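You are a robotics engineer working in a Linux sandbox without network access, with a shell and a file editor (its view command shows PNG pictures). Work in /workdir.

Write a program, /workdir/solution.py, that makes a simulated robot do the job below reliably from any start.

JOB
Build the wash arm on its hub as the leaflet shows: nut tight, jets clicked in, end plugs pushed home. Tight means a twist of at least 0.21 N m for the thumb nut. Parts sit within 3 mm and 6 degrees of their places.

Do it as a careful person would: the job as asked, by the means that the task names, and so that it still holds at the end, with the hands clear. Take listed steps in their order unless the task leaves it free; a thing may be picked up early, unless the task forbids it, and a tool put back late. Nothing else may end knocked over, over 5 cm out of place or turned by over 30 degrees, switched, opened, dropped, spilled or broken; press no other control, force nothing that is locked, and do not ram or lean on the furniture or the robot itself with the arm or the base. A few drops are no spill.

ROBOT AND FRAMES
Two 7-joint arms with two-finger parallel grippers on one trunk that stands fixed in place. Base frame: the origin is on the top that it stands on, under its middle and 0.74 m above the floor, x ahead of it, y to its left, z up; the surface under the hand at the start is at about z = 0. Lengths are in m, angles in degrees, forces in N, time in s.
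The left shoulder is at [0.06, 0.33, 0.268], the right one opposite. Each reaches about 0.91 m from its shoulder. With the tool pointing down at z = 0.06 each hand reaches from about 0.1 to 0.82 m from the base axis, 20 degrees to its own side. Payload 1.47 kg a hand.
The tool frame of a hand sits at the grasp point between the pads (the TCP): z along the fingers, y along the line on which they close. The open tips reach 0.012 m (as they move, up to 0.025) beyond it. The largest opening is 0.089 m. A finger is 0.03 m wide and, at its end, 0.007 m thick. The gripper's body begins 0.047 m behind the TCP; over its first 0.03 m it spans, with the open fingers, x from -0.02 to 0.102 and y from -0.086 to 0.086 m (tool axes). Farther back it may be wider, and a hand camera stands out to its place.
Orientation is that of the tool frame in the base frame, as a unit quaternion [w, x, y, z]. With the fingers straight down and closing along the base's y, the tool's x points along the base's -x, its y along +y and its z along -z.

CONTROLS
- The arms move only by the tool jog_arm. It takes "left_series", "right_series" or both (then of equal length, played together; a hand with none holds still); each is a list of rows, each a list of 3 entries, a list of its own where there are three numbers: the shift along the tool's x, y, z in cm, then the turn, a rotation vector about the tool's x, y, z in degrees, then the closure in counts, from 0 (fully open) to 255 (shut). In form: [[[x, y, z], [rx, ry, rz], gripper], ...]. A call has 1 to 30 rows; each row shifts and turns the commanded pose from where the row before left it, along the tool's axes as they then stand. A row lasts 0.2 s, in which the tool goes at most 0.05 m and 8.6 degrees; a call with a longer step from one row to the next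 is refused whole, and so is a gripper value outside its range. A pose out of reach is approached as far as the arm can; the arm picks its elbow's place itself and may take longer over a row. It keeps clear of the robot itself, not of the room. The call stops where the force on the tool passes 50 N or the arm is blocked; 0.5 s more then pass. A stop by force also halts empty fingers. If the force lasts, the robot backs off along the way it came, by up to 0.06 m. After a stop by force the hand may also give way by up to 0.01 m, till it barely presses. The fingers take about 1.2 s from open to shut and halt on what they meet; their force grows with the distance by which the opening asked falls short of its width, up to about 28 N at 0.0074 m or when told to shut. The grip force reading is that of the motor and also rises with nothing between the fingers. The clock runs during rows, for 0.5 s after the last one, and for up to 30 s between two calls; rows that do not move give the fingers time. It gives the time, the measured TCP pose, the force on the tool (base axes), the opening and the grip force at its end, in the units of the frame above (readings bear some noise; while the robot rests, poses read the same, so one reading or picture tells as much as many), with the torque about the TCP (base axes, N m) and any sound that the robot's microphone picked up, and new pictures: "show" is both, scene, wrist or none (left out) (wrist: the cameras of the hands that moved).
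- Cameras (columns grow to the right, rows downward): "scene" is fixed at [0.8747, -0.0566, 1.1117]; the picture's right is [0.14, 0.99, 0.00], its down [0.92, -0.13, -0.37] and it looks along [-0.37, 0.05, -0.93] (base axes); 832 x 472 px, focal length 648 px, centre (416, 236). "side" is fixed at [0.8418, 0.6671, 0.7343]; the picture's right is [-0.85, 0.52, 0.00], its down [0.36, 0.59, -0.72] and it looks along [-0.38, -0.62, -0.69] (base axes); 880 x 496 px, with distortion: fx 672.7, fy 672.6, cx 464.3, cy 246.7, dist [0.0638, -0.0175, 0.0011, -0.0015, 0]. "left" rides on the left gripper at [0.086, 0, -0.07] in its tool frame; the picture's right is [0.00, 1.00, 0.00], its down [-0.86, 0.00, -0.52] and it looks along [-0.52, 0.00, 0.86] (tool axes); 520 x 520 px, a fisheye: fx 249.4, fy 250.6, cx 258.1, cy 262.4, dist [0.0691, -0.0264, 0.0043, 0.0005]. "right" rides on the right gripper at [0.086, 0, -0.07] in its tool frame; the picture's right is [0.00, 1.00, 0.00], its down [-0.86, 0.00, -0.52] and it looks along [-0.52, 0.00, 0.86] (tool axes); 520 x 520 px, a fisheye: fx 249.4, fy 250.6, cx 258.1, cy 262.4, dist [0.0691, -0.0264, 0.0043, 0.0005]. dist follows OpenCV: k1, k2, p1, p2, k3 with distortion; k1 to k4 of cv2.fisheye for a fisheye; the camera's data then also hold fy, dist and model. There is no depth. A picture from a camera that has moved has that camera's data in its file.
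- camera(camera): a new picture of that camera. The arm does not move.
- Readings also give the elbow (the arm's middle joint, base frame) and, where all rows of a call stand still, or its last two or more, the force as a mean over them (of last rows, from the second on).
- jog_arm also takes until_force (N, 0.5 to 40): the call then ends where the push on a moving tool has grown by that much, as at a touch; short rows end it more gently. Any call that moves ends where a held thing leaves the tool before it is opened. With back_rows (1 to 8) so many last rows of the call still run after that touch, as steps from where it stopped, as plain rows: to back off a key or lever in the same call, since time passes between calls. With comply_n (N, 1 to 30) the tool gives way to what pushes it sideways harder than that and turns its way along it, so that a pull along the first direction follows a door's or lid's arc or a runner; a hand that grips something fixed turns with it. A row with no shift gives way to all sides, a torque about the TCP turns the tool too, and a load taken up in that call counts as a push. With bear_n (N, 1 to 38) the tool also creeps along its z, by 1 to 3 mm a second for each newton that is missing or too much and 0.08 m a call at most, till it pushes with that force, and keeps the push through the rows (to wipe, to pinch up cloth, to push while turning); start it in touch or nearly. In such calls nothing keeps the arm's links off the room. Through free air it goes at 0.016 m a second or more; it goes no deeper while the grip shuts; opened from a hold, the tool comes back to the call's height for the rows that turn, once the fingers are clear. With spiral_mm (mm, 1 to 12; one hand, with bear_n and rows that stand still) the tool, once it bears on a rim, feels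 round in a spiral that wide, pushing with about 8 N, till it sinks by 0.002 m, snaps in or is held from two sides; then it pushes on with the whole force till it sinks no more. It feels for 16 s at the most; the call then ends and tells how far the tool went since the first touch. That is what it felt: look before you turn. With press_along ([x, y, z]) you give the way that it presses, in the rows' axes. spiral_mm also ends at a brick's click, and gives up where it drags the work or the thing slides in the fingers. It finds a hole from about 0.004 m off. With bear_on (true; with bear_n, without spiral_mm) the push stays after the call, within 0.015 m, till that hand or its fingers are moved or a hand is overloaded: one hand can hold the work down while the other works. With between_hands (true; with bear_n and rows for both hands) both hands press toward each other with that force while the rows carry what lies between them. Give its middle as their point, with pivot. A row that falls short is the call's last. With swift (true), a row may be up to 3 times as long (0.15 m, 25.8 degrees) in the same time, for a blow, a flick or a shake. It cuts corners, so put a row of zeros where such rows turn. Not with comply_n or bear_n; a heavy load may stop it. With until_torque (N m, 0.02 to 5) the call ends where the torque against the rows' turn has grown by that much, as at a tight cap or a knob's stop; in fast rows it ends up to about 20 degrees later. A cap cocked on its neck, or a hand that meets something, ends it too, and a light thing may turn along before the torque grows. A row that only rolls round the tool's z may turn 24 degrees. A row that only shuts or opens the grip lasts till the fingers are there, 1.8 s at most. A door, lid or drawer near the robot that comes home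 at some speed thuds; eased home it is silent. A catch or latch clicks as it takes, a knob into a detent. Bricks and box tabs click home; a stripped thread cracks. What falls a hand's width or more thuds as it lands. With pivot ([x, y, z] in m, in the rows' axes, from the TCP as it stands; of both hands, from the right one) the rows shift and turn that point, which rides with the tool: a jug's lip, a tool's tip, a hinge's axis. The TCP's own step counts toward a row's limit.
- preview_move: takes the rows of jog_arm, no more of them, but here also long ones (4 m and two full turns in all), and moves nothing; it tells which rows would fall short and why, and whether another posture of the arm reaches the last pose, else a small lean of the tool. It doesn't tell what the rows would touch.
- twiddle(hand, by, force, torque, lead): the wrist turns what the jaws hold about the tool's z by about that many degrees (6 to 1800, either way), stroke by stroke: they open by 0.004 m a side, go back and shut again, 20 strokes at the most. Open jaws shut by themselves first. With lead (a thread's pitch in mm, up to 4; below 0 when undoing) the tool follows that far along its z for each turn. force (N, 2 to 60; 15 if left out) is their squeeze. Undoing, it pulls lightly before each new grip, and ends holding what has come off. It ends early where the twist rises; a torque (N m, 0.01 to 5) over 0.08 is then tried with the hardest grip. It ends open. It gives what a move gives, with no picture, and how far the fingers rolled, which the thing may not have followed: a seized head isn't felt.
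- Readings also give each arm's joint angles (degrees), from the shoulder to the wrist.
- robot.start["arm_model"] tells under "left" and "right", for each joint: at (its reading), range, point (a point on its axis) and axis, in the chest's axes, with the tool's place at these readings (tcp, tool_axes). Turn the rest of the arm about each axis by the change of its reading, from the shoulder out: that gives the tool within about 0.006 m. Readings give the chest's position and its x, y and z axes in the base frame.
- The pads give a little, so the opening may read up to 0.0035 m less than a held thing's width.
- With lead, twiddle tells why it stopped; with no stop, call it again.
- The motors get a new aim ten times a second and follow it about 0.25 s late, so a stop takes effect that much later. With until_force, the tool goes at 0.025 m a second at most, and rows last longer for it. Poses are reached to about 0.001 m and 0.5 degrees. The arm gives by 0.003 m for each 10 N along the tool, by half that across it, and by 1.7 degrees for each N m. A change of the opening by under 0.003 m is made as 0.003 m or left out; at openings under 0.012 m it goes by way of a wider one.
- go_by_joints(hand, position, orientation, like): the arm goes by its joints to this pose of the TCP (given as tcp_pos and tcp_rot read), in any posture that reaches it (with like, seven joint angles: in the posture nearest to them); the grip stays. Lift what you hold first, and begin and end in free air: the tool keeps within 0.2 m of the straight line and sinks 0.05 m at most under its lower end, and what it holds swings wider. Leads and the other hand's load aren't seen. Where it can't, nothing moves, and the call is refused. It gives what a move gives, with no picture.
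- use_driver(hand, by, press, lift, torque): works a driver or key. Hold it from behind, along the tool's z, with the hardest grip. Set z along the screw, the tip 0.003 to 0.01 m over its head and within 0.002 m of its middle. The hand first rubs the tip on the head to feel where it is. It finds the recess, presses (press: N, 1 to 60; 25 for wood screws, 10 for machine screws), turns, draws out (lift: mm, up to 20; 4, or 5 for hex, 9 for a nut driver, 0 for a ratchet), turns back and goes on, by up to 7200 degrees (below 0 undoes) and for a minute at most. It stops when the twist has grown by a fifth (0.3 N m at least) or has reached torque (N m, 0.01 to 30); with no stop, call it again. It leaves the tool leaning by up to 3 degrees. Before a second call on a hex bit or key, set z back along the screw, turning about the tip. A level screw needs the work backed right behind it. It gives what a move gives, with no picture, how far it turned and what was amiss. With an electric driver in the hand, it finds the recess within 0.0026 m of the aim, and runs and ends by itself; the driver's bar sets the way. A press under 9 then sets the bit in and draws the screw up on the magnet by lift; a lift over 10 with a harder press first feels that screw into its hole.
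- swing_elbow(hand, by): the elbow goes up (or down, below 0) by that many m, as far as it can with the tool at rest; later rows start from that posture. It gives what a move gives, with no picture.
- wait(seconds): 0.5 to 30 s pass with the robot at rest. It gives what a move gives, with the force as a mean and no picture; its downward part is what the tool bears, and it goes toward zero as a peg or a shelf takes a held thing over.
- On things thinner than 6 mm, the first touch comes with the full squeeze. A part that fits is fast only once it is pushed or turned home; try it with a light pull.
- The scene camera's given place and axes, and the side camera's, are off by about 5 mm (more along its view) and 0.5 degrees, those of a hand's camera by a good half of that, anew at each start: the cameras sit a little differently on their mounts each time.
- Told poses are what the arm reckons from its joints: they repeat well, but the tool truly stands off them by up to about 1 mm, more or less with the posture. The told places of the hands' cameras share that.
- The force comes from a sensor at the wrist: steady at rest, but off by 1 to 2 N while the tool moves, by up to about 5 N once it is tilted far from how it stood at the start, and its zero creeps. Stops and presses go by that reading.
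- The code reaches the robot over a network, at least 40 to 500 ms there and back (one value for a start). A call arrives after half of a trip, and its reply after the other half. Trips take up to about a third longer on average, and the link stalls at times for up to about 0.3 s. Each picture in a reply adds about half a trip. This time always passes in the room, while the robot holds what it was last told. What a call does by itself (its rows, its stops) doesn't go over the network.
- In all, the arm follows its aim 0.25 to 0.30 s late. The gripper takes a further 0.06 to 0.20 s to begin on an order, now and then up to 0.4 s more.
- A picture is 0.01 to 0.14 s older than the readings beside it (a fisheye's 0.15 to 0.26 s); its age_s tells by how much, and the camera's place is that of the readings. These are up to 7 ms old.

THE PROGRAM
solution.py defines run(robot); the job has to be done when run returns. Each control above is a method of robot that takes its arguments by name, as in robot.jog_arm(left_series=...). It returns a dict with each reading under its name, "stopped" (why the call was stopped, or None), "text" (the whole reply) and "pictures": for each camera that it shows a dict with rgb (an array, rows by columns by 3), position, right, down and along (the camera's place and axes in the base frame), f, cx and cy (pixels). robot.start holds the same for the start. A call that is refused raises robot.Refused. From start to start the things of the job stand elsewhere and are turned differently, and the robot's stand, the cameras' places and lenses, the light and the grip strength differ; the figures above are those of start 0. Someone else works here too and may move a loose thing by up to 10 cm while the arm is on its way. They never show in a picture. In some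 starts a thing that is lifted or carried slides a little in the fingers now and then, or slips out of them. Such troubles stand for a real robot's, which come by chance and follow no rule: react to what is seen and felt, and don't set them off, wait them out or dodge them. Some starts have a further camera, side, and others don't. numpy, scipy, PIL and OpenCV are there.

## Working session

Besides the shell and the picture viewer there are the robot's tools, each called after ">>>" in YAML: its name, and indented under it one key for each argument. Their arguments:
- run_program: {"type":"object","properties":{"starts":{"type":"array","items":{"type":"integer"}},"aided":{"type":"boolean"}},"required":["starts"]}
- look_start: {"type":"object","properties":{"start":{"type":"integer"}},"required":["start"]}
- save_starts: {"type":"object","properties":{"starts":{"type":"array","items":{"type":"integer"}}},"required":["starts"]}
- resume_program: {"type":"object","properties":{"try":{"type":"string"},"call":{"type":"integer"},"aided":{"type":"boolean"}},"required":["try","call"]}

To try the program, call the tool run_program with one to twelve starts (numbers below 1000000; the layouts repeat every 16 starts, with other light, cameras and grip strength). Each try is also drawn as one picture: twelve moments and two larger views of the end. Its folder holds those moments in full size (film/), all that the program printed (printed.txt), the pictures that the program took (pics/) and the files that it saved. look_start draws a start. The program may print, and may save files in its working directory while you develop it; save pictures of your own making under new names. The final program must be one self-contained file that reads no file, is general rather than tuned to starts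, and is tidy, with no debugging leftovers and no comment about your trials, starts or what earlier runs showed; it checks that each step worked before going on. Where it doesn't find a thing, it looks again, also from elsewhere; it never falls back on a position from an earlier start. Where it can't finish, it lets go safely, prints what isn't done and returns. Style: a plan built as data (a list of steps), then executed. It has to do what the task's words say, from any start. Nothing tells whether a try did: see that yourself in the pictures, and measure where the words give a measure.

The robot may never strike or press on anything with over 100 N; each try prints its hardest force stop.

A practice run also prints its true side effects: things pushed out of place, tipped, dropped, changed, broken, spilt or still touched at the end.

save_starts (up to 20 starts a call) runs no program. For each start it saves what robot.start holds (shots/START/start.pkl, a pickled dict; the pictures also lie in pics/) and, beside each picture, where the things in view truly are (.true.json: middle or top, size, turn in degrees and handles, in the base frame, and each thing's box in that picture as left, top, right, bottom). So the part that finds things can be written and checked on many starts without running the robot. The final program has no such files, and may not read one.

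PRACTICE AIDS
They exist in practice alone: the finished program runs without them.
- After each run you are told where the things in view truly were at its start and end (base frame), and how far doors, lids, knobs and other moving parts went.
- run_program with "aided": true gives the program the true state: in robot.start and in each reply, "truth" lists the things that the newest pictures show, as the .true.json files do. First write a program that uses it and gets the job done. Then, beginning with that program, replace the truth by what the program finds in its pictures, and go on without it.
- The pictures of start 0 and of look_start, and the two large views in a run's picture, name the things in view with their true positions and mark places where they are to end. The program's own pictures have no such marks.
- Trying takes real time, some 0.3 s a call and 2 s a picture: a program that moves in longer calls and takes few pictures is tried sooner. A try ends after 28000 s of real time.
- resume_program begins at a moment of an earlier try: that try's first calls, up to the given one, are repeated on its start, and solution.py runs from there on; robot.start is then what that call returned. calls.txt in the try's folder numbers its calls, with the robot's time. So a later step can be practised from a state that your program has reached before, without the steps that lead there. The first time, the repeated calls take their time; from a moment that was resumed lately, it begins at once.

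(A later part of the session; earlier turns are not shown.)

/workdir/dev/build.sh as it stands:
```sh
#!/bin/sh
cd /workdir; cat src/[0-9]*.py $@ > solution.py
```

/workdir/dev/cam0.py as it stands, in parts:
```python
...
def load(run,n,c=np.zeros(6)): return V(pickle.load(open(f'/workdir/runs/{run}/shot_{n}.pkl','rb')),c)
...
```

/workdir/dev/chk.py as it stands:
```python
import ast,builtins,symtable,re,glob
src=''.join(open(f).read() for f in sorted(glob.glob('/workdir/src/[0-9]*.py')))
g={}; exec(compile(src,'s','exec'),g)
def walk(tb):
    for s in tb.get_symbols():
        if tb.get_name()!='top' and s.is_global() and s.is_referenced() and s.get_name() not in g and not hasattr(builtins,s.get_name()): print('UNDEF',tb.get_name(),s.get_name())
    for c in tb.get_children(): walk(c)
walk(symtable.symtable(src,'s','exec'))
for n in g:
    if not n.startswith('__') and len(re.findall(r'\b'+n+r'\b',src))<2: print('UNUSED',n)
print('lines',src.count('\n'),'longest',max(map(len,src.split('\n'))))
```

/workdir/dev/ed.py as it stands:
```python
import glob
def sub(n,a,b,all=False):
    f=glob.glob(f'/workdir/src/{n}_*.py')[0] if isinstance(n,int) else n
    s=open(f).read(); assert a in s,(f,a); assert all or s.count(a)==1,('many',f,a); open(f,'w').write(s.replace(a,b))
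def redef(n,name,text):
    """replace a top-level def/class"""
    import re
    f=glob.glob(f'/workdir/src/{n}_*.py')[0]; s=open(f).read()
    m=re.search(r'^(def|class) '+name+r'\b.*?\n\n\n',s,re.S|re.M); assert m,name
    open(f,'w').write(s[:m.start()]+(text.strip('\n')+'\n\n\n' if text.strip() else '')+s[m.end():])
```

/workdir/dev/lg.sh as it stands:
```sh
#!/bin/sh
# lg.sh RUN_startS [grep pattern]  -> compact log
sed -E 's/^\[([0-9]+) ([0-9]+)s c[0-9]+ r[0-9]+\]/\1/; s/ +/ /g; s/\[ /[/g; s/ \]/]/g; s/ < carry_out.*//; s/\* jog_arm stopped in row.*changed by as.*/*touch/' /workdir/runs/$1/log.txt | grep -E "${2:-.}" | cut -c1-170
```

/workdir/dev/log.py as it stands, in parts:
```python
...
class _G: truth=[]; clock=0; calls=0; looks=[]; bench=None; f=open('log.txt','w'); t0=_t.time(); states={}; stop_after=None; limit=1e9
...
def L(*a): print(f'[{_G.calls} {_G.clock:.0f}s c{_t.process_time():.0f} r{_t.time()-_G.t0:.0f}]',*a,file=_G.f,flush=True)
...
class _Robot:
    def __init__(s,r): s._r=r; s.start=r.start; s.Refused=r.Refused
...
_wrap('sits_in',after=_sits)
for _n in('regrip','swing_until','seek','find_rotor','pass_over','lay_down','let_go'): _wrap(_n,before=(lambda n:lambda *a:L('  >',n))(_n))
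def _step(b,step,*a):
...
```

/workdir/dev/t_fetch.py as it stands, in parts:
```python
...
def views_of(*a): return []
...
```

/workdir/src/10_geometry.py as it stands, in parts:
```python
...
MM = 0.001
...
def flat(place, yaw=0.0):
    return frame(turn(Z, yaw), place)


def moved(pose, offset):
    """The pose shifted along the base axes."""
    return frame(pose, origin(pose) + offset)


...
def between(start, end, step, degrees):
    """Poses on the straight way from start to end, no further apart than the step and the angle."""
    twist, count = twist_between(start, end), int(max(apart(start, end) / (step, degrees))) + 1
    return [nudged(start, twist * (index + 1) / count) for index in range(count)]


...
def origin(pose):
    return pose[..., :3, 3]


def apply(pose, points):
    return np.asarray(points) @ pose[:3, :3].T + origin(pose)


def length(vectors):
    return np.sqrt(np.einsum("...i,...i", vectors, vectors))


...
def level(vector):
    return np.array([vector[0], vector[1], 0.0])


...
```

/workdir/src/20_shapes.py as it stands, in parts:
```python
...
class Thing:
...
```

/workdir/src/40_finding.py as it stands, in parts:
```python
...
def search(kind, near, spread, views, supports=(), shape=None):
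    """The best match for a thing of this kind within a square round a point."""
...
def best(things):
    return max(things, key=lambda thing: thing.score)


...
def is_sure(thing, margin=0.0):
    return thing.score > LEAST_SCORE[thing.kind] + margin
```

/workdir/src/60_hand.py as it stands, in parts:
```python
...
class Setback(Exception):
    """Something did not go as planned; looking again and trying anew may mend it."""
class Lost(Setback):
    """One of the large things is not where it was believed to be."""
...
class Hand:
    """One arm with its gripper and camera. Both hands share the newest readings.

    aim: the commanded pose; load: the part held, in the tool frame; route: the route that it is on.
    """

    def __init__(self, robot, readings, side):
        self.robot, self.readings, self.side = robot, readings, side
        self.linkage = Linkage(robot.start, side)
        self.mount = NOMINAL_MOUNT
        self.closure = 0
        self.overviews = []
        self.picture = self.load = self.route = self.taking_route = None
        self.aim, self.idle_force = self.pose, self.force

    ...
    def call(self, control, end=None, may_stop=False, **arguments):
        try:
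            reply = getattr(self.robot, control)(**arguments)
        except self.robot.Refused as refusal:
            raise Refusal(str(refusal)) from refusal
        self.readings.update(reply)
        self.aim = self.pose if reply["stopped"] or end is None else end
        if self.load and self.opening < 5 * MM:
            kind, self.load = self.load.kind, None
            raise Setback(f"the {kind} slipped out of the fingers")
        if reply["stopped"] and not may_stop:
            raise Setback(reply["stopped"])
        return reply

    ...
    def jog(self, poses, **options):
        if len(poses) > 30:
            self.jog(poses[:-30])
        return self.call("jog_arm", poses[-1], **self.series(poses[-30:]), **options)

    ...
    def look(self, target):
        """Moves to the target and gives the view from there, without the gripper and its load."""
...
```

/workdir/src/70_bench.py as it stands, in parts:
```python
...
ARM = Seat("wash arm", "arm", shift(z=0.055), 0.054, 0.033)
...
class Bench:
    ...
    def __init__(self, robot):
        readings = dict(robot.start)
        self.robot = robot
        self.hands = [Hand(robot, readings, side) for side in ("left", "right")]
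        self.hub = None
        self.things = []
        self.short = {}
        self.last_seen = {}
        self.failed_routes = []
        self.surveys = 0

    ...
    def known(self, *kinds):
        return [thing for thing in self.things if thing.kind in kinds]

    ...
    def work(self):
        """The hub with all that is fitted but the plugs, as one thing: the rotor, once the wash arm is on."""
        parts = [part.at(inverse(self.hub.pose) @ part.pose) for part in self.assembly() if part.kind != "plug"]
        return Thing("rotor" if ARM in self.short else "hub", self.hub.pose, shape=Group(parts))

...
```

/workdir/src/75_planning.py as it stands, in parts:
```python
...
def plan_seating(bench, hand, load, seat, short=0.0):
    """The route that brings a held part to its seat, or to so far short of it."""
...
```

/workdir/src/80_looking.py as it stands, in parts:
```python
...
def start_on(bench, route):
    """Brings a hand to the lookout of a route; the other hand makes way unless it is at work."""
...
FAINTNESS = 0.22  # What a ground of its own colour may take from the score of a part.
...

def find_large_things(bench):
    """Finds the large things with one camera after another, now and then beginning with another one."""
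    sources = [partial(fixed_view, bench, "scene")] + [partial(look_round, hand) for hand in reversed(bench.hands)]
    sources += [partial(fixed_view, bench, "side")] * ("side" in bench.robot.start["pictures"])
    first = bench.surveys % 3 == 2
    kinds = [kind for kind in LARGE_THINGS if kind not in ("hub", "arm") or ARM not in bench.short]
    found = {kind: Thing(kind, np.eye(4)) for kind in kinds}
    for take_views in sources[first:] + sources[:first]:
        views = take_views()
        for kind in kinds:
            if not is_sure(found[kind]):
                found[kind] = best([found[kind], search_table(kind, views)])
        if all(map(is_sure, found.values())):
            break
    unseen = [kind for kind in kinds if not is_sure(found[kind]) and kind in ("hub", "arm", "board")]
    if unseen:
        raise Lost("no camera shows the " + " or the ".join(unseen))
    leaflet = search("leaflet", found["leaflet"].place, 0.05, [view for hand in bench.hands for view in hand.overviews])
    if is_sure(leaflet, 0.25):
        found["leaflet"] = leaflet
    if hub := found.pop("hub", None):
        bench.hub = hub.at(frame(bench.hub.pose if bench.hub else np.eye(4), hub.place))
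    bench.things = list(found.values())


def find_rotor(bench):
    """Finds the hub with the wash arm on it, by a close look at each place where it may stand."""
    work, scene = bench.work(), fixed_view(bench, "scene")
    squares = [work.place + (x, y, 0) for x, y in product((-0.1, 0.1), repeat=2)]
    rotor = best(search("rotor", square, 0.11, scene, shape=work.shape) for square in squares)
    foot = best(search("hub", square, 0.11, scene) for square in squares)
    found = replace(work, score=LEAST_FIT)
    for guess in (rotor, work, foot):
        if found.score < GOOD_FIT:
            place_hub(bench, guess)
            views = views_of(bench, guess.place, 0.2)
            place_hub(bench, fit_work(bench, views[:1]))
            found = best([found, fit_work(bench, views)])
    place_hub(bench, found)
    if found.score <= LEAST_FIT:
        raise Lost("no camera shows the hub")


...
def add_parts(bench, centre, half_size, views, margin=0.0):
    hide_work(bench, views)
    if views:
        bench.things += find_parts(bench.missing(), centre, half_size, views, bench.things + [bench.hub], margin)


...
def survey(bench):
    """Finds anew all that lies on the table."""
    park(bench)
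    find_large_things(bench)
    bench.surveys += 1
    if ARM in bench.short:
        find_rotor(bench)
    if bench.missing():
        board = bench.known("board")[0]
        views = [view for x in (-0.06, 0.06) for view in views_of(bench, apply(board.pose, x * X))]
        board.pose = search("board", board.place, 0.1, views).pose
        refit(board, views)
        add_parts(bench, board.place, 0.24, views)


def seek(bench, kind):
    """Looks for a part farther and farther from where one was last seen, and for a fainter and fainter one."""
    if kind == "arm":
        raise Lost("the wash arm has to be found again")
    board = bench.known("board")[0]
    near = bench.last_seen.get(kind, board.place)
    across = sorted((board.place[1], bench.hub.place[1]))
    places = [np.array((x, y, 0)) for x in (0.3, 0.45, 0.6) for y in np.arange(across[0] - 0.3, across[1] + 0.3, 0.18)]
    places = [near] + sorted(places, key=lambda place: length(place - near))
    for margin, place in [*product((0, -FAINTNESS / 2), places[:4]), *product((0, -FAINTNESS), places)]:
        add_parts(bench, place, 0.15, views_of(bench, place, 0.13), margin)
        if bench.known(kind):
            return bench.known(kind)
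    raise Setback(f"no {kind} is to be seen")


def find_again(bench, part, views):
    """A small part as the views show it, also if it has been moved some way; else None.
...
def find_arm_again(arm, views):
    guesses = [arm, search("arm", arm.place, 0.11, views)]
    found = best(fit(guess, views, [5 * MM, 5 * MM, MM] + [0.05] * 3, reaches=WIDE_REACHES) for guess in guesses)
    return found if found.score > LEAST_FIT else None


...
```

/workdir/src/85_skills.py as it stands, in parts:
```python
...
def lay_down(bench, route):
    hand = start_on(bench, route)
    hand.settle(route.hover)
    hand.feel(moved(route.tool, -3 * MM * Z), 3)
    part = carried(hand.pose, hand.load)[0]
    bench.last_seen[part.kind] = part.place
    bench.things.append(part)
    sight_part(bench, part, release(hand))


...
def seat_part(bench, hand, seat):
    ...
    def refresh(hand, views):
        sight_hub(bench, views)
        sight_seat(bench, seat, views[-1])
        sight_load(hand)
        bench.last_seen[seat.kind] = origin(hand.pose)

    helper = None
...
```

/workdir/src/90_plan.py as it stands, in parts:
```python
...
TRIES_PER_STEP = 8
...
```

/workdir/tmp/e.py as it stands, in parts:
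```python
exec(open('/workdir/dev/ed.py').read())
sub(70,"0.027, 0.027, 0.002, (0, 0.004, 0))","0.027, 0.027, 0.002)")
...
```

View /workdir/tmp/m.png

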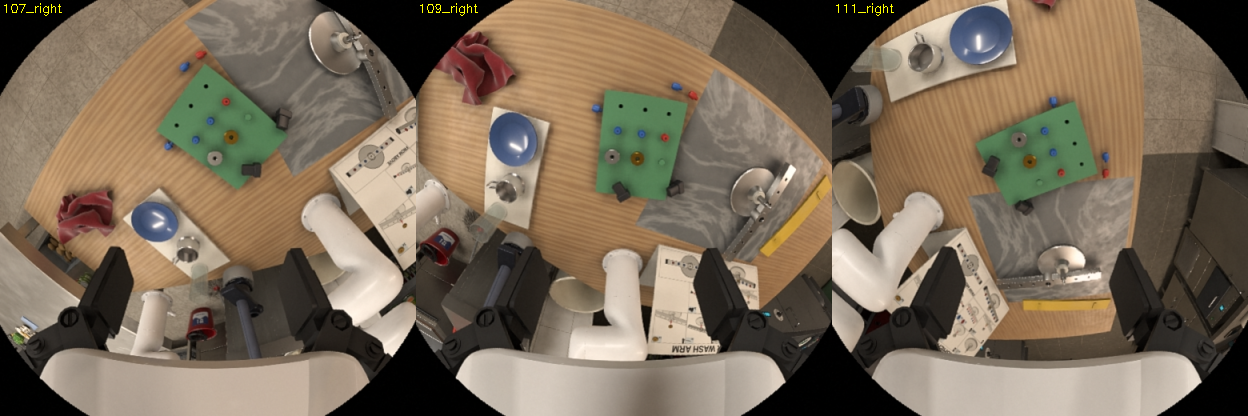

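```bash
cd /workdir; export OMP_NUM_THREADS=1 OPENBLAS_NUM_THREADS=1; grep -h -A1 "left the tool" runs/0[123]*/log.txt | grep SETBACK | sed -E 's/^\[[^]]*\] SETBACK //; s/ < call//' | cut -c1-110 | sort | uniq -c | sort -rn | head -20
python3 - <<'E'
exec(open('/workdir/dev/ed.py').read())
sub(60,'''    """One arm with its gripper and camera. Both hands share the newest readings.
''','''    """One arm with its gripper and camera. Both hands share the newest readings, and where each kind of part was last seen.
''')
sub(60,'''    def __init__(self, robot, readings, side):
        self.robot, self.readings, self.side = robot, readings, side
''','''    def __init__(self, robot, readings, last_seen, side):
        self.robot, self.readings, self.last_seen, self.side = robot, readings, last_seen, side
''')
sub(60,'''        if self.load and self.opening < 5 * MM:
            kind, self.load = self.load.kind, None
            raise Setback(f"the {kind} slipped out of the fingers")
''','''        if load := self.load:
            self.last_seen[load.kind] = apply(self.pose, load.place)
            if self.opening < 5 * MM or "left the tool" in (reply["stopped"] or ""):
                self.load = None
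                raise Setback(f"the {load.kind} slipped out of the fingers")
''')
sub(70,'''        self.hands = [Hand(robot, readings, side) for side in ("left", "right")]
''','''        self.last_seen = {}
        self.hands = [Hand(robot, readings, self.last_seen, side) for side in ("left", "right")]
''')
sub(70,'''        self.short = {}
        self.last_seen = {}
''','''        self.short = {}
''')
sub(85,'''    bench.last_seen[part.kind] = part.place
''','')
sub(85,'''        bench.last_seen[seat.kind] = origin(hand.pose)
''','')
sub(80,'''now and then beginning with another one."""''','''now and then beginning with another one.

    Gives whether the hub was among them; it and the wash arm may need a closer look.
    """''')
sub(80,'''    unseen = [kind for kind in kinds if not is_sure(found[kind]) and kind in ("hub", "arm", "board")]
    if unseen:
        raise Lost("no camera shows the " + " or the ".join(unseen))
''','''    found = {kind: thing for kind, thing in found.items() if is_sure(thing) or kind not in ("hub", "arm", "board")}
    if "board" not in found or not (bench.hub or "hub" in found):
        raise Lost("the cameras do not show both the hub and the board")
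''')
sub(80,'''    bench.things = list(found.values())
''','''    bench.things = list(found.values())
    return bool(hub)
''')
sub(80,'''def find_rotor(bench):
    """Finds the hub with the wash arm on it, by a close look at each place where it may stand."""''','''def find_work(bench):
    """Finds the hub with all that is on it, by a close look at each place where it may stand."""''')
sub(80,'''    rotor = best(search("rotor", square, 0.11, scene, shape=work.shape) for square in squares)''','''    whole = best(search(work.kind, square, 0.11, scene, shape=work.shape) for square in squares)''')
sub(80,'for guess in (rotor, work, foot):','for guess in (whole, work, foot):')
sub(80,'''    find_large_things(bench)
    bench.surveys += 1
    if ARM in bench.short:
        find_rotor(bench)
''','''    bench.surveys += 1
    if not find_large_things(bench):
        find_work(bench)
''')
sub(80,'first = bench.surveys % 3 == 2','first = bench.surveys % 3 == 0')
redef(80,'seek','''
def seek(bench, kind):
    """Looks for a part farther and farther from where one was last seen, and for a fainter and fainter one."""
    board = bench.known("rest" if kind == "arm" else "board")[0]
    near = level(bench.last_seen.get(kind, board.place))
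    across = sorted((board.place[1], bench.hub.place[1]))
    places = [np.array((x, y, 0)) for x in (0.3, 0.45, 0.6) for y in np.arange(across[0] - 0.3, across[1] + 0.3, 0.18)]
    places = [near] + sorted(places, key=lambda place: length(place - near))
    for margin, place in [*product((0, -FAINTNESS / 2), places[:4]), *product((0, -FAINTNESS), places)]:
        if kind == "arm":
            bench.things += filter(None, [find_arm_again(Thing(kind, flat(place + 0.025 * Z)), views_of(bench, place, 0.2))])
        else:
            add_parts(bench, place, 0.15, views_of(bench, place, 0.13), margin)
        if bench.known(kind):
            return bench.known(kind)
    raise Setback(f"no {kind} is to be seen")
''')
sub('/workdir/dev/log.py',"'find_rotor'","'find_work'")
E
cat > tmp/drop.py <<'E'

_G.limit=1500; _G.stop_after='brass spacer'; TRIES_PER_STEP=30
_rng=np.random.default_rng(); _seat_part=seat_part; _G.drops=0
def seat_part(b,hand,seat):
    if seat is not ARM or _G.drops>=7: return _seat_part(b,hand,seat)
    _G.drops+=1; r=plan_seating(b,hand,hand.load,seat,2*MM); u=_rng.uniform()
    if u<.5 and _G.drops<3:
        goal=moved(hand.aim,level(origin(r.lookout)-origin(hand.aim))); f=2*u
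    else:
        start_on(b,r); goal=r.hover; f=_rng.uniform(0,1)
    goal=moved(goal,_rng.normal(size=3)*(.002,.002,0))
    P=between(hand.aim,goal,.02,8); k=int(f*len(P))
    if k: hand.jog(P[:k])
    b.last_seen['arm']=origin(hand.pose); hand.load=None; hand.closure=60; hand.jog(P[k:k+2]+P[k:k+2][-1:]*3)
    t=[t for t in b.robot.camera(camera='scene')['truth']+b.robot.camera(camera=hand.side)['truth'] if t['name']=='wash arm']
    L(f'DROP u{u:.2f} f{f:.2f} from hub {(origin(hand.pose)-b.hub.place)/MM}',t and ((np.array(t[0]['centre'])-b.hub.place)/MM,t[0]['tilt'],t[0]['yaw'],t[0]['foot_top_z']))
    if t and t[0]['tilt']>45: _G.limit=min(_G.limit,_t.time()-_G.t0+200)
    raise Setback('dropped')
_print=print
def print(*a,**k):
    if 'file' in k: _print(*a,**k)
E
python3 dev/chk.py; dev/build.sh dev/log.py tmp/drop.py
```

```text
      5 the blue jet slipped out of the fingers < go_by_joints < go < start_on < approach < seat_part < fit_part < car
      2 the spacer slipped out of the fingers < jog < leave < take < fetch < fit_part < carry_out < attempt
      1 the spacer slipped out of the fingers < jog < look < approach < seat_part < fit_part < carry_out < attempt
      1 the spacer slipped out of the fingers < jog < leave < take < fetch < fit_part < carry_out
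      1 the ring slipped out of the fingers < go_by_joints < go < start_on < approach < seat_part < fit_part < carry_o
      1 the red jet slipped out of the fingers < jog < move < feel < lay_down < regrip
      1 the red jet slipped out of the fingers < jog < leave < take < fetch < fit_part < carry_out
      1 the red jet slipped out of the fingers < go_by_joints < go < start_on < lay_down < let_go < attempt
      1 the red jet slipped out of the fingers < go_by_joints < go < start_on < approach < seat_part < fit_part < carr
      1 the plug slipped out of the fingers < jog < leave < take < regrip < fetch < fit_part
      1 the plug slipped out of the fingers < go_by_joints < go < start_on < lay_down < let_go
      1 the blue jet slipped out of the fingers < jog < leave < take < fetch < fit_part < carry_out
      1 stopped (right hand): the held thing left the tool; the commanded pose is now the measured one < go_by_joints 
lines 2311 longest 144
```

>>> run_program:
  starts: [1211,1215,1210,1204,1206,1205,80,83,87,93]
  aided: true

```text
start 1211: the program ran to its end; ended at 274 s after 95 calls; force stops 0; side effects: none; picture: runs/038_start1211/film.png
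truly, at the start (base frame, m): wash arm hub middle [0.433, -0.567, 0.047], turned 88.0 degrees; bearing ring middle [0.4, -0.285, 0.023], turned 105.0 degrees; wash arm middle [0.455, -0.861, 0.026], turned 96.0 degrees; end plug middle [0.353, -0.345, 0.02], turned -52.0 degrees; end plug middle [0.302, -0.227, 0.029], turned -126.0 degrees; brass spacer middle [0.386, -0.232, 0.022], turned 105.0 degrees; blue jet middle [0.56, -0.247, 0.008], turned 98.0 degrees; blue jet middle [0.44, -0.218, 0.021], turned 105.0 degrees; red jet middle [0.56, -0.287, 0.008], turned 79.0 degrees; blue jet middle [0.427, -0.17, 0.021], turned 105.0 degrees; blue jet middle [0.452, -0.114, 0.008], turned 90.0 degrees; red jet middle [0.452, -0.267, 0.021], turned 105.0 degrees; thumb nut middle [0.373, -0.179, 0.027], turned 105.0 degrees; blue saucer middle [0.33, 0.05, 0.018], turned 90.0 degrees; wash arm leaflet middle [0.095, -0.614, 0.133], turned 94.0 degrees; glass holder middle [0.21, 0.047, 0.035], turned 90.0 degrees
truly, at the end (base frame, m): wash arm hub middle [0.433, -0.567, 0.047], turned 88.0 degrees; bearing ring middle [0.433, -0.567, 0.035], turned 112.0 degrees; wash arm middle [0.407, -0.663, 0.031], turned 96.0 degrees; end plug middle [0.353, -0.345, 0.02], turned -52.0 degrees; end plug middle [0.302, -0.227, 0.029], turned -126.0 degrees; brass spacer middle [0.386, -0.232, 0.022], turned 105.0 degrees; blue jet middle [0.56, -0.247, 0.008], turned 98.0 degrees; blue jet middle [0.44, -0.218, 0.021], turned 105.0 degrees; red jet middle [0.56, -0.287, 0.008], turned 79.0 degrees; blue jet middle [0.427, -0.17, 0.021], turned 105.0 degrees; blue jet middle [0.452, -0.114, 0.008], turned 90.0 degrees; red jet middle [0.452, -0.267, 0.021], turned 105.0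 degrees; thumb nut middle [0.373, -0.179, 0.027], turned 105.0 degrees

start 1215: the program ran to its end; ended at 254 s after 93 calls; force stops 0; side effects: none; picture: runs/038_start1215/film.png
truly, at the start (base frame, m): wash arm hub middle [0.403, -0.489, 0.047], turned -143.0 degrees; bearing ring middle [0.562, -0.277, 0.013], turned 89.0 degrees; wash arm middle [0.481, -0.78, 0.025], turned -132.0 degrees; end plug middle [0.359, -0.291, 0.029], turned 85.0 degrees; end plug middle [0.344, -0.173, 0.029], turned 178.0 degrees; brass spacer middle [0.54, -0.23, 0.022], turned 89.0 degrees; blue jet middle [0.3, -0.225, 0.008], turned -19.0 degrees; blue jet middle [0.393, -0.118, 0.008], turned 0.0 degrees; red jet middle [0.515, -0.27, 0.021], turned 90.0 degrees; blue jet middle [0.465, -0.17, 0.021], turned 90.0 degrees; blue jet middle [0.515, -0.17, 0.021], turned 90.0 degrees; red jet middle [0.509, -0.322, 0.008], turned 26.0 degrees; thumb nut middle [0.328, -0.122, 0.013], turned -176.0 degrees; green drying board middle [0.43, -0.22, 0.013], turned 90.0 degrees; blue saucer middle [0.33, 0.05, 0.018], turned 90.0 degrees; glass holder middle [0.21, 0.047, 0.035], turned 90.0 degrees
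truly, at the end (base frame, m): wash arm hub middle [0.403, -0.489, 0.047], turned -143.0 degrees; bearing ring middle [0.403, -0.489, 0.035], turned 8.0 degrees; wash arm middle [0.464, -0.403, 0.024], turned -31.0 degrees; end plug middle [0.359, -0.291, 0.029], turned 85.0 degrees; end plug middle [0.344, -0.173, 0.029], turned 178.0 degrees; brass spacer middle [0.54, -0.23, 0.022], turned 89.0 degrees; blue jet middle [0.3, -0.225, 0.008], turned -19.0 degrees; blue jet middle [0.393, -0.118, 0.008], turned 0.0 degrees; red jet middle [0.515, -0.27, 0.021], turned 90.0 degrees; blue jet middle [0.465, -0.17, 0.021], turned 90.0 degrees; blue jet middle [0.515, -0.17, 0.021], turned 90.0 degrees; red jet middle [0.509, -0.322, 0.008], turned 26.0 degrees; thumb nut middle [0.328, -0.122, 0.013], turned -175.0 degrees; green drying board middle [0.43, -0.22, 0.013], turned 90.0 degrees; blue saucer middle [0.33, 0.05, 0.018], turned 90.0 degrees; glass holder middle [0.21, 0.047, 0.035], turned 90.0 degrees

start 1210: the program ran to its end; ended at 275 s after 109 calls; force stops 0; side effects: none; picture: runs/038_start1210/film.png
truly, at the start (base frame, m): wash arm hub middle [0.483, -0.496, 0.047], turned 92.0 degrees; bearing ring middle [0.41, -0.223, 0.023], turned 167.0 degrees; wash arm middle [0.398, -0.766, 0.025], turned 43.0 degrees; end plug middle [0.344, -0.243, 0.029], turned -18.0 degrees; end plug middle [0.35, -0.185, 0.029], turned 90.0 degrees; brass spacer middle [0.473, -0.127, 0.014], turned 54.0 degrees; blue jet middle [0.558, -0.214, 0.008], turned 160.0 degrees; blue jet middle [0.408, -0.314, 0.008], turned 1.0 degrees; red jet middle [0.515, -0.27, 0.021], turned 90.0 degrees; blue jet middle [0.465, -0.17,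 0.021], turned 90.0 degrees; blue jet middle [0.302, -0.122, 0.008], turned -146.0 degrees; red jet middle [0.465, -0.27, 0.021], turned 90.0 degrees; thumb nut middle [0.41, -0.165, 0.027], turned 90.0 degrees; green drying board middle [0.43, -0.22, 0.013], turned 90.0 degrees; blue saucer middle [0.33, 0.05, 0.018], turned 90.0 degrees; glass holder middle [0.21, 0.047, 0.035], turned 90.0 degrees
truly, at the end (base frame, m): wash arm hub middle [0.483, -0.496, 0.047], turned 92.0 degrees; bearing ring middle [0.483, -0.496, 0.035], turned 166.0 degrees; wash arm middle [0.493, -0.363, 0.021], turned 179.0 degrees; end plug middle [0.344, -0.242, 0.029], turned -18.0 degrees; end plug middle [0.35, -0.185, 0.029], turned 90.0 degrees; brass spacer middle [0.473, -0.127, 0.014], turned 54.0 degrees; blue jet middle [0.558, -0.214, 0.008], turned 160.0 degrees; blue jet middle [0.408, -0.314, 0.008], turned 1.0 degrees; red jet middle [0.515, -0.27, 0.021], turned 90.0 degrees; blue jet middle [0.465, -0.17, 0.021], turned 90.0 degrees; blue jet middle [0.302, -0.122, 0.008], turned -146.0 degrees; red jet middle [0.465, -0.27, 0.021], turned 90.0 degrees; thumb nut middle [0.41, -0.165, 0.027], turned 90.0 degrees

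start 1204: the program ran to its end; ended at 957 s after 282 calls; force stops 0; side effects: none; picture: runs/038_start1204/film.png
truly, at the start (base frame, m): wash arm hub middle [0.535, 0.021, 0.047], turned 169.0 degrees; bearing ring middle [0.46, 0.275, 0.023], turned 90.0 degrees; wash arm middle [0.498, -0.268, 0.026], turned 149.0 degrees; end plug middle [0.4, 0.295, 0.029], turned -90.0 degrees; end plug middle [0.4, 0.365, 0.029], turned 90.0 degrees; brass spacer middle [0.46, 0.33, 0.022], turned 90.0 degrees; blue jet middle [0.565, 0.33, 0.021], turned 90.0 degrees; blue jet middle [0.515, 0.33, 0.021], turned 90.0 degrees; red jet middle [0.565, 0.28, 0.021], turned 90.0 degrees; blue jet middle [0.515, 0.38, 0.021], turned 90.0 degrees; blue jet middle [0.526, 0.424, 0.008], turned -179.0 degrees; red jet middle [0.535, 0.227, 0.008], turned 50.0 degrees; thumb nut middle [0.46, 0.385, 0.027], turned 90.0 degrees; tall coffee glass middle [0.165, 0.62, 0.066], turned 90.0 degrees; wash arm leaflet middle [0.183, -0.044, 0.133], turned 90.0 degrees; glass holder middle [0.26, 0.597, 0.035], turned 90.0 degrees
truly, at the end (base frame, m): wash arm hub middle [0.535, 0.021, 0.047], turned 169.0 degrees; bearing ring middle [0.535, 0.022, 0.035], turned 90.0 degrees; wash arm middle [0.508, -0.147, 0.016], turned -176.0 degrees; end plug middle [0.4, 0.295, 0.029], turned -90.0 degrees; end plug middle [0.4, 0.365, 0.029], turned 90.0 degrees; brass spacer middle [0.46, 0.33, 0.022], turned 90.0 degrees; blue jet middle [0.565, 0.33, 0.021], turned 90.0 degrees; blue jet middle [0.515, 0.33, 0.021], turned 90.0 degrees; red jet middle [0.565, 0.28, 0.021], turned 90.0 degrees; blue jet middle [0.515, 0.38, 0.021], turned 90.0 degrees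; blue jet middle [0.526, 0.424, 0.008], turned -179.0 degrees; red jet middle [0.535, 0.227, 0.008], turned 50.0 degrees; thumb nut middle [0.46, 0.385, 0.027], turned 90.0 degrees

start 1206: the program ran to its end; ended at 273 s after 95 calls; force stops 0; side effects: none; picture: runs/038_start1206/film.png
truly, at the start (base frame, m): wash arm hub middle [0.454, -0.007, 0.047], turned 95.0 degrees; bearing ring middle [0.444, 0.258, 0.023], turned 100.0 degrees; wash arm middle [0.457, -0.294, 0.026], turned -116.0 degrees; end plug middle [0.386, 0.238, 0.029], turned -59.0 degrees; end plug middle [0.355, 0.385, 0.029], turned -25.0 degrees; brass spacer middle [0.374, 0.311, 0.022], turned -143.0 degrees; blue jet middle [0.538, 0.331, 0.021], turned 100.0 degrees; blue jet middle [0.489, 0.322, 0.021], turned 100.0 degrees; red jet middle [0.547, 0.281, 0.021], turned 100.0 degrees; blue jet middle [0.48, 0.371, 0.021], turned 100.0 degrees; blue jet middle [0.53, 0.38, 0.021], turned 100.0 degrees; red jet middle [0.498, 0.273, 0.021], turned 100.0 degrees; thumb nut middle [0.529, 0.428, 0.012], turned -8.0 degrees; yellow drying board middle [0.481, -0.263, 0.008], turned 75.0 degrees; green drying board middle [0.455, 0.316, 0.013], turned 100.0 degrees; wash arm leaflet middle [0.165, 0.018, 0.133], turned 90.0 degrees
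truly, at the end (base frame, m): wash arm hub middle [0.454, -0.007, 0.047], turned 95.0 degrees; bearing ring middle [0.455, -0.007, 0.035], turned 99.0 degrees; wash arm middle [0.494, -0.157, 0.022], turned -115.0 degrees; end plug middle [0.386, 0.238, 0.029], turned -59.0 degrees; end plug middle [0.355, 0.385, 0.029], turned -25.0 degrees; brass spacer middle [0.374, 0.311, 0.022], turned -143.0 degrees; blue jet middle [0.538, 0.331, 0.021], turned 100.0 degrees; blue jet middle [0.489, 0.322, 0.021], turned 100.0 degrees; red jet middle [0.547, 0.281, 0.021], turned 100.0 degrees; blue jet middle [0.48, 0.371, 0.021], turned 100.0 degrees; blue jet middle [0.53, 0.38, 0.021], turned 100.0 degrees; red jet middle [0.498, 0.273, 0.021], turned 100.0 degrees; thumb nut middle [0.529, 0.428, 0.012], turned -8.0 degrees

start 1205: the program ran to its end; ended at 899 s after 244 calls; force stops 0; side effects: none; picture: runs/038_start1205/film.png
truly, at the start (base frame, m): wash arm hub middle [0.451, -0.071, 0.047], turned 14.0 degrees; bearing ring middle [0.46, 0.175, 0.023], turned 90.0 degrees; wash arm middle [0.595, -0.41, 0.026], turned -137.0 degrees; end plug middle [0.407, 0.147, 0.029], turned 6.0 degrees; end plug middle [0.401, 0.284, 0.028], turned 69.0 degrees; brass spacer middle [0.46, 0.23, 0.022], turned 90.0 degrees; blue jet middle [0.565, 0.28, 0.021], turned 131.0 degrees; blue jet middle [0.54, 0.127, 0.008], turned 59.0 degrees; red jet middle [0.671, 0.143, 0.008], turned 5.0 degrees; blue jet middle [0.515, 0.28, 0.021], turned 90.0 degrees; blue jet middle [0.613, 0.281, 0.008], turned 144.0 degrees; red jet middle [0.606, 0.194, 0.008], turned 71.0 degrees; thumb nut middle [0.46, 0.285, 0.027], turned 90.0 degrees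; green drying board middle [0.48, 0.23, 0.013], turned 90.0 degrees; blue saucer middle [0.38, 0.5, 0.018], turned 90.0 degrees; glass holder middle [0.26, 0.497, 0.035], turned 90.0 degrees
truly, at the end (base frame, m): wash arm hub middle [0.449, -0.064, 0.047], turned 17.0 degrees; bearing ring middle [0.449, -0.064, 0.035], turned 93.0 degrees; wash arm middle [0.397, 0.605, 0.021], turned -6.0 degrees; end plug middle [0.407, 0.147, 0.029], turned 6.0 degrees; end plug middle [0.401, 0.284, 0.028], turned 69.0 degrees; brass spacer middle [0.46, 0.23, 0.022], turned 90.0 degrees; blue jet middle [0.565, 0.28, 0.021], turned 131.0 degrees; blue jet middle [0.54, 0.127, 0.008], turned 59.0 degrees; red jet middle [0.671, 0.143, 0.008], turned 5.0 degrees; blue jet middle [0.515, 0.28, 0.021], turned 90.0 degrees; blue jet middle [0.613, 0.281, 0.008], turned 144.0 degrees; red jet middle [0.606, 0.194, 0.008], turned 71.0 degrees; thumb nut middle [0.46, 0.285, 0.027], turned 90.0 degrees

start 80: the program ran to its end; ended at 299 s after 116 calls; force stops 0; side effects: none; picture: runs/038_start80/film.png
truly, at the start (base frame, m): wash arm hub middle [0.425, -0.094, 0.047], turned 121.0 degrees; bearing ring middle [0.461, 0.228, 0.023], turned -36.0 degrees; wash arm middle [0.529, -0.385, 0.025], turned 52.0 degrees; end plug middle [0.4, 0.195, 0.029], turned -90.0 degrees; end plug middle [0.4, 0.265, 0.029], turned 90.0 degrees; brass spacer middle [0.586, 0.138, 0.014], turned -51.0 degrees; blue jet middle [0.565, 0.23, 0.021], turned 90.0 degrees; blue jet middle [0.434, 0.133, 0.008], turned -117.0 degrees; red jet middle [0.565, 0.18, 0.021], turned 90.0 degrees; blue jet middle [0.568, 0.329, 0.008], turned 121.0 degrees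; blue jet middle [0.611, 0.298, 0.008], turned -80.0 degrees; red jet middle [0.515, 0.18, 0.021], turned 90.0 degrees; thumb nut middle [0.46, 0.285, 0.027], turned 90.0 degrees; green drying board middle [0.48, 0.23, 0.013], turned 90.0 degrees; blue saucer middle [0.38, 0.5, 0.018], turned 90.0 degrees; wash arm leaflet middle [0.181, -0.032, 0.133], turned 96.0 degrees
truly, at the end (base frame, m): wash arm hub middle [0.425, -0.094, 0.047], turned 121.0 degrees; bearing ring middle [0.424, -0.094, 0.035], turned -36.0 degrees; wash arm middle [0.501, 0.03, 0.016], turned 150.0 degrees; end plug middle [0.4, 0.195, 0.029], turned -90.0 degrees; end plug middle [0.4, 0.265, 0.029], turned 90.0 degrees; brass spacer middle [0.586, 0.138, 0.014], turned -51.0 degrees; blue jet middle [0.565, 0.23, 0.021], turned 90.0 degrees; blue jet middle [0.434, 0.133, 0.008], turned -117.0 degrees; red jet middle [0.565, 0.18, 0.021], turned 90.0 degrees; blue jet middle [0.568, 0.329, 0.008], turned 121.0 degrees; blue jet middle [0.611, 0.298, 0.008], turned -80.0 degrees; red jet middle [0.515, 0.18, 0.021], turned 90.0 degrees; thumb nut middle [0.46, 0.285, 0.027], turned 90.0 degrees; wash arm leaflet middle [0.181, -0.032, 0.133], turned 96.0 degrees; green drying board middle [0.48, 0.23, 0.013], turned 90.0 degrees; yellow drying board middle [0.466, -0.351, 0.008], turned 100.0 degrees

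start 83: the program ran to its end; ended at 291 s after 103 calls; force stops 0; side effects: none; picture: runs/038_start83/film.png
truly, at the start (base frame, m): wash arm hub middle [0.442, -0.501, 0.047], turned 78.0 degrees; bearing ring middle [0.416, -0.3, 0.023], turned -156.0 degrees; wash arm middle [0.485, -0.86, 0.025], turned 80.0 degrees; end plug middle [0.35, -0.255, 0.029], turned -90.0 degrees; end plug middle [0.35, -0.185, 0.029], turned 90.0 degrees; brass spacer middle [0.471, -0.312, 0.015], turned -76.0 degrees; blue jet middle [0.515, -0.22, 0.021], turned 90.0 degrees; blue jet middle [0.465, -0.22, 0.021], turned 90.0 degrees; red jet middle [0.557, -0.294, 0.011], turned -77.0 degrees; blue jet middle [0.559, -0.15, 0.008], turned 66.0 degrees; blue jet middle [0.515, -0.17, 0.021], turned 90.0 degrees; red jet middle [0.528, -0.319, 0.008], turned -76.0 degrees; thumb nut middle [0.37, -0.122, 0.013], turned 73.0 degrees; blue saucer middle [0.33, 0.05, 0.018], turned 90.0 degrees; green drying board middle [0.43, -0.22, 0.013], turned 90.0 degrees; glass holder middle [0.21, 0.047, 0.035], turned 90.0 degrees
truly, at the end (base frame, m): wash arm hub middle [0.442, -0.501, 0.047], turned 78.0 degrees; bearing ring middle [0.442, -0.501, 0.035], turned -156.0 degrees; wash arm middle [0.37, -0.576, 0.026], turned 83.0 degrees; end plug middle [0.35, -0.255, 0.029], turned -90.0 degrees; end plug middle [0.35, -0.185, 0.029], turned 90.0 degrees; brass spacer middle [0.471, -0.312, 0.015], turned -76.0 degrees; blue jet middle [0.515, -0.22, 0.021], turned 90.0 degrees; blue jet middle [0.465, -0.22, 0.021], turned 90.0 degrees; red jet middle [0.557, -0.294, 0.011], turned -77.0 degrees; blue jet middle [0.559, -0.15, 0.008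], turned 66.0 degrees; blue jet middle [0.515, -0.17, 0.021], turned 90.0 degrees; red jet middle [0.528, -0.319, 0.008], turned -76.0 degrees; thumb nut middle [0.37, -0.122, 0.013], turned 73.0 degrees; green drying board middle [0.43, -0.22, 0.013], turned 90.0 degrees; blue saucer middle [0.33, 0.05, 0.018], turned 90.0 degrees; white serving board middle [0.235, 0.05, 0.005], turned 90.0 degrees

start 87: the program ran to its end; ended at 282 s after 90 calls; force stops 0; side effects: none; picture: runs/038_start87/film.png
truly, at the start (base frame, m): wash arm hub middle [0.462, 0.073, 0.047], turned -141.0 degrees; bearing ring middle [0.46, 0.275, 0.023], turned 90.0 degrees; wash arm middle [0.406, -0.283, 0.026], turned 116.0 degrees; end plug middle [0.4, 0.295, 0.029], turned -90.0 degrees; end plug middle [0.4, 0.365, 0.029], turned 90.0 degrees; brass spacer middle [0.603, 0.359, 0.014], turned 141.0 degrees; blue jet middle [0.511, 0.229, 0.008], turned 143.0 degrees; blue jet middle [0.515, 0.33, 0.021], turned 90.0 degrees; red jet middle [0.563, 0.236, 0.008], turned -4.0 degrees; blue jet middle [0.368, 0.427, 0.008], turned 73.0 degrees; blue jet middle [0.612, 0.425, 0.008], turned 6.0 degrees; red jet middle [0.515, 0.28, 0.021], turned 90.0 degrees; thumb nut middle [0.481, 0.458, 0.009], turned -131.0 degrees; green drying board middle [0.48, 0.33, 0.013], turned 90.0 degrees; yellow drying board middle [0.476, -0.269, 0.008], turned 99.0 degrees
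truly, at the end (base frame, m): wash arm hub middle [0.462, 0.073, 0.047], turned -141.0 degrees; bearing ring middle [0.461, 0.072, 0.035], turned 88.0 degrees; wash arm middle [0.403, -0.097, 0.021], turned 107.0 degrees; end plug middle [0.4, 0.295, 0.029], turned -90.0 degrees; end plug middle [0.4, 0.365, 0.029], turned 90.0 degrees; brass spacer middle [0.603, 0.359, 0.014], turned 142.0 degrees; blue jet middle [0.511, 0.229, 0.008], turned 143.0 degrees; blue jet middle [0.515, 0.33, 0.021], turned 90.0 degrees; red jet middle [0.563, 0.236, 0.008], turned -4.0 degrees; blue jet middle [0.368, 0.427, 0.008], turned 73.0 degrees; blue jet middle [0.612, 0.425, 0.008], turned 6.0 degrees; red jet middle [0.515, 0.28, 0.021], turned 90.0 degrees; thumb nut middle [0.481, 0.458, 0.009], turned -131.0 degrees; yellow drying board middle [0.476, -0.27, 0.008], turned 99.0 degrees; wash arm leaflet middle [0.159, 0.016, 0.133], turned 89.0 degrees

start 93: the program ran to its end; ended at 382 s after 121 calls; force stops 0; side effects: none; picture: runs/038_start93/film.png
truly, at the start (base frame, m): wash arm hub middle [0.419, -0.58, 0.047], turned -123.0 degrees; bearing ring middle [0.525, -0.227, 0.023], turned 176.0 degrees; wash arm middle [0.418, -0.865, 0.025], turned 36.0 degrees; end plug middle [0.35, -0.255, 0.029], turned -90.0 degrees; end plug middle [0.35, -0.185, 0.029], turned 90.0 degrees; brass spacer middle [0.41, -0.22, 0.022], turned 90.0 degrees; blue jet middle [0.506, -0.316, 0.008], turned -148.0 degrees; blue jet middle [0.368, -0.319, 0.008], turned 159.0 degrees; red jet middle [0.515, -0.27, 0.021], turned 90.0 degrees; blue jet middle [0.465, -0.17, 0.021], turned 90.0 degrees; blue jet middle [0.515, -0.17, 0.021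], turned 90.0 degrees; red jet middle [0.465, -0.27, 0.021], turned 90.0 degrees; thumb nut middle [0.41, -0.165, 0.027], turned 90.0 degrees; blue saucer middle [0.33, 0.05, 0.018], turned 90.0 degrees; glass holder middle [0.21, 0.047, 0.035], turned 90.0 degrees; white serving board middle [0.235, 0.05, 0.005], turned 90.0 degrees
truly, at the end (base frame, m): wash arm hub middle [0.419, -0.581, 0.047], turned -123.0 degrees; bearing ring middle [0.419, -0.58, 0.035], turned 176.0 degrees; wash arm middle [0.486, -0.681, 0.021], turned 14.0 degrees; end plug middle [0.35, -0.255, 0.029], turned -90.0 degrees; end plug middle [0.35, -0.185, 0.029], turned 90.0 degrees; brass spacer middle [0.41, -0.22, 0.022], turned 90.0 degrees; blue jet middle [0.506, -0.316, 0.008], turned -148.0 degrees; blue jet middle [0.368, -0.319, 0.008], turned 159.0 degrees; red jet middle [0.515, -0.27, 0.021], turned 90.0 degrees; blue jet middle [0.465, -0.17, 0.021], turned 90.0 degrees; blue jet middle [0.515, -0.17, 0.021], turned 90.0 degrees; red jet middle [0.465, -0.27, 0.021], turned 90.0 degrees; thumb nut middle [0.41, -0.165, 0.027], turned 90.0 degrees
```

```bash
cd /workdir; for s in 1211 1215 1210 1204 1206 1205 80 83 87 93; do echo "== $s"; dev/lg.sh 038_start$s 'DROP|SETBACK|Error' | grep -v "SETBACK dropped" | sed -E 's/array//; s/ < .*//; s/from hub //' | cut -c1-120 | head -12; done
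```

```text
== 1211
66 DROP u0.35 f0.71 [-40.5 -88.1 157.9] (([-25.6, -96.1, 31.]), 68, 96.0, [0.003, 0.059])
82 SETBACK no hand can get there
85 SETBACK no hand can get there
== 1215
60 DROP u0.23 f0.45 [30.7 -93.2 158.6] (([50. , -140.6, 16.]), 180, -159.0, [0.0, 0.032])
77 DROP u0.89 f0.91 [0.5 -0.4 140.7] (([61. , 85.4, 24.]), 79, -31.0, [-0.007, 0.054])
85 SETBACK the arm is not where it was
== 1210
66 DROP u0.45 f0.89 [-51.3 -50.1 156.2] (([-21.5, -135. , 16.]), 180, 36.0, [0.0, 0.032])
82 DROP u0.21 f0.42 [-42.2 -67.8 153.8] (([-26.5, -106. , 16.]), 180, 18.0, [0.0, 0.032])
105 DROP u0.44 f0.54 [-4.5 11.5 148.6] (([9.5, 132. , 21.]), 90, 179.0, [-0.006, 0.048])
== 1204
60 DROP u0.75 f0.74 [2.9 3.6 140.7] (([-26.9, -168.6, 16.]), 0, -176.0, [0.0, 0.032])
112 SETBACK the arm is not where it was
119 SETBACK the arm is not where it was
152 SETBACK the arm is not where it was
159 SETBACK the arm is not where it was
165 SETBACK the arm is not where it was
201 SETBACK the arm is not where it was
208 SETBACK the arm is not where it was
214 SETBACK no hand can get there
247 SETBACK the arm is not where it was
253 SETBACK the arm is not where it was
271 SETBACK no hand can get there
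== 1206
59 DROP u0.37 f0.73 [-24.8 -100.8 157.2] (([51.7, -158.8, 22.]), 90, -115.0, [-0.006, 0.05])
66 SETBACK the arm is not where it was
78 SETBACK the arm sits askew in the fingers
84 SETBACK the arm is not where it was
== 1205
64 DROP u0.61 f0.98 [0.5 -0. 139.4] (([2.8, -0.5, 82.]), 11, -40.0, [0.034, 0.129])
85 SETBACK the arm is not where it was
95 SETBACK the arm is not where it was
134 SETBACK the arm is not where it was
141 SETBACK the arm is not where it was
148 SETBACK the arm is not where it was
186 SETBACK the arm is not where it was
205 DROP u0.94 f0.45 [-2.2 14.5 148.9] (([24.7, 82.2, 21.]), 90, -6.0, [-0.006, 0.048])
218 SETBACK the arm sits askew in the fingers
225 SETBACK the arm is not where it was
== 80
63 DROP u0.52 f0.13 [-4.5 -41.5 168.8] (([46.5, -127.1, 17.]), 178, 43.0, [-0.004, 0.038])
81 DROP u0.90 f0.84 [1.5 -1. 140.1] (([55.5, 24.9, 30.]), 2, 124.0, [0.008, 0.052])
== 83
60 SETBACK no hand can get there
80 DROP u0.46 f0.93 [-45.3 -47.7 162.1] (([-72.2, -74.9, 26.]), 94, 83.0, [-0.006, 0.057])
91 SETBACK the arm is not where it was
== 87
59 DROP u0.30 f0.59 [-49.5 -144.4 153.4] (([-58.3, -169.8, 21.]), 90, 107.0, [-0.006, 0.048])
79 SETBACK the arm is not where it was
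85 SETBACK no hand can get there
== 93
64 DROP u0.75 f0.30 [-21.3 -22.1 159.6] (([-32., -30., 29.]), 0, -18.0, [0.013, 0.046])
72 SETBACK no hand can get there
102 DROP u0.01 f0.02 [68.9 -92.6 150.1] (([68., -100., 21.]), 90, 14.0, [-0.006, 0.048])
```

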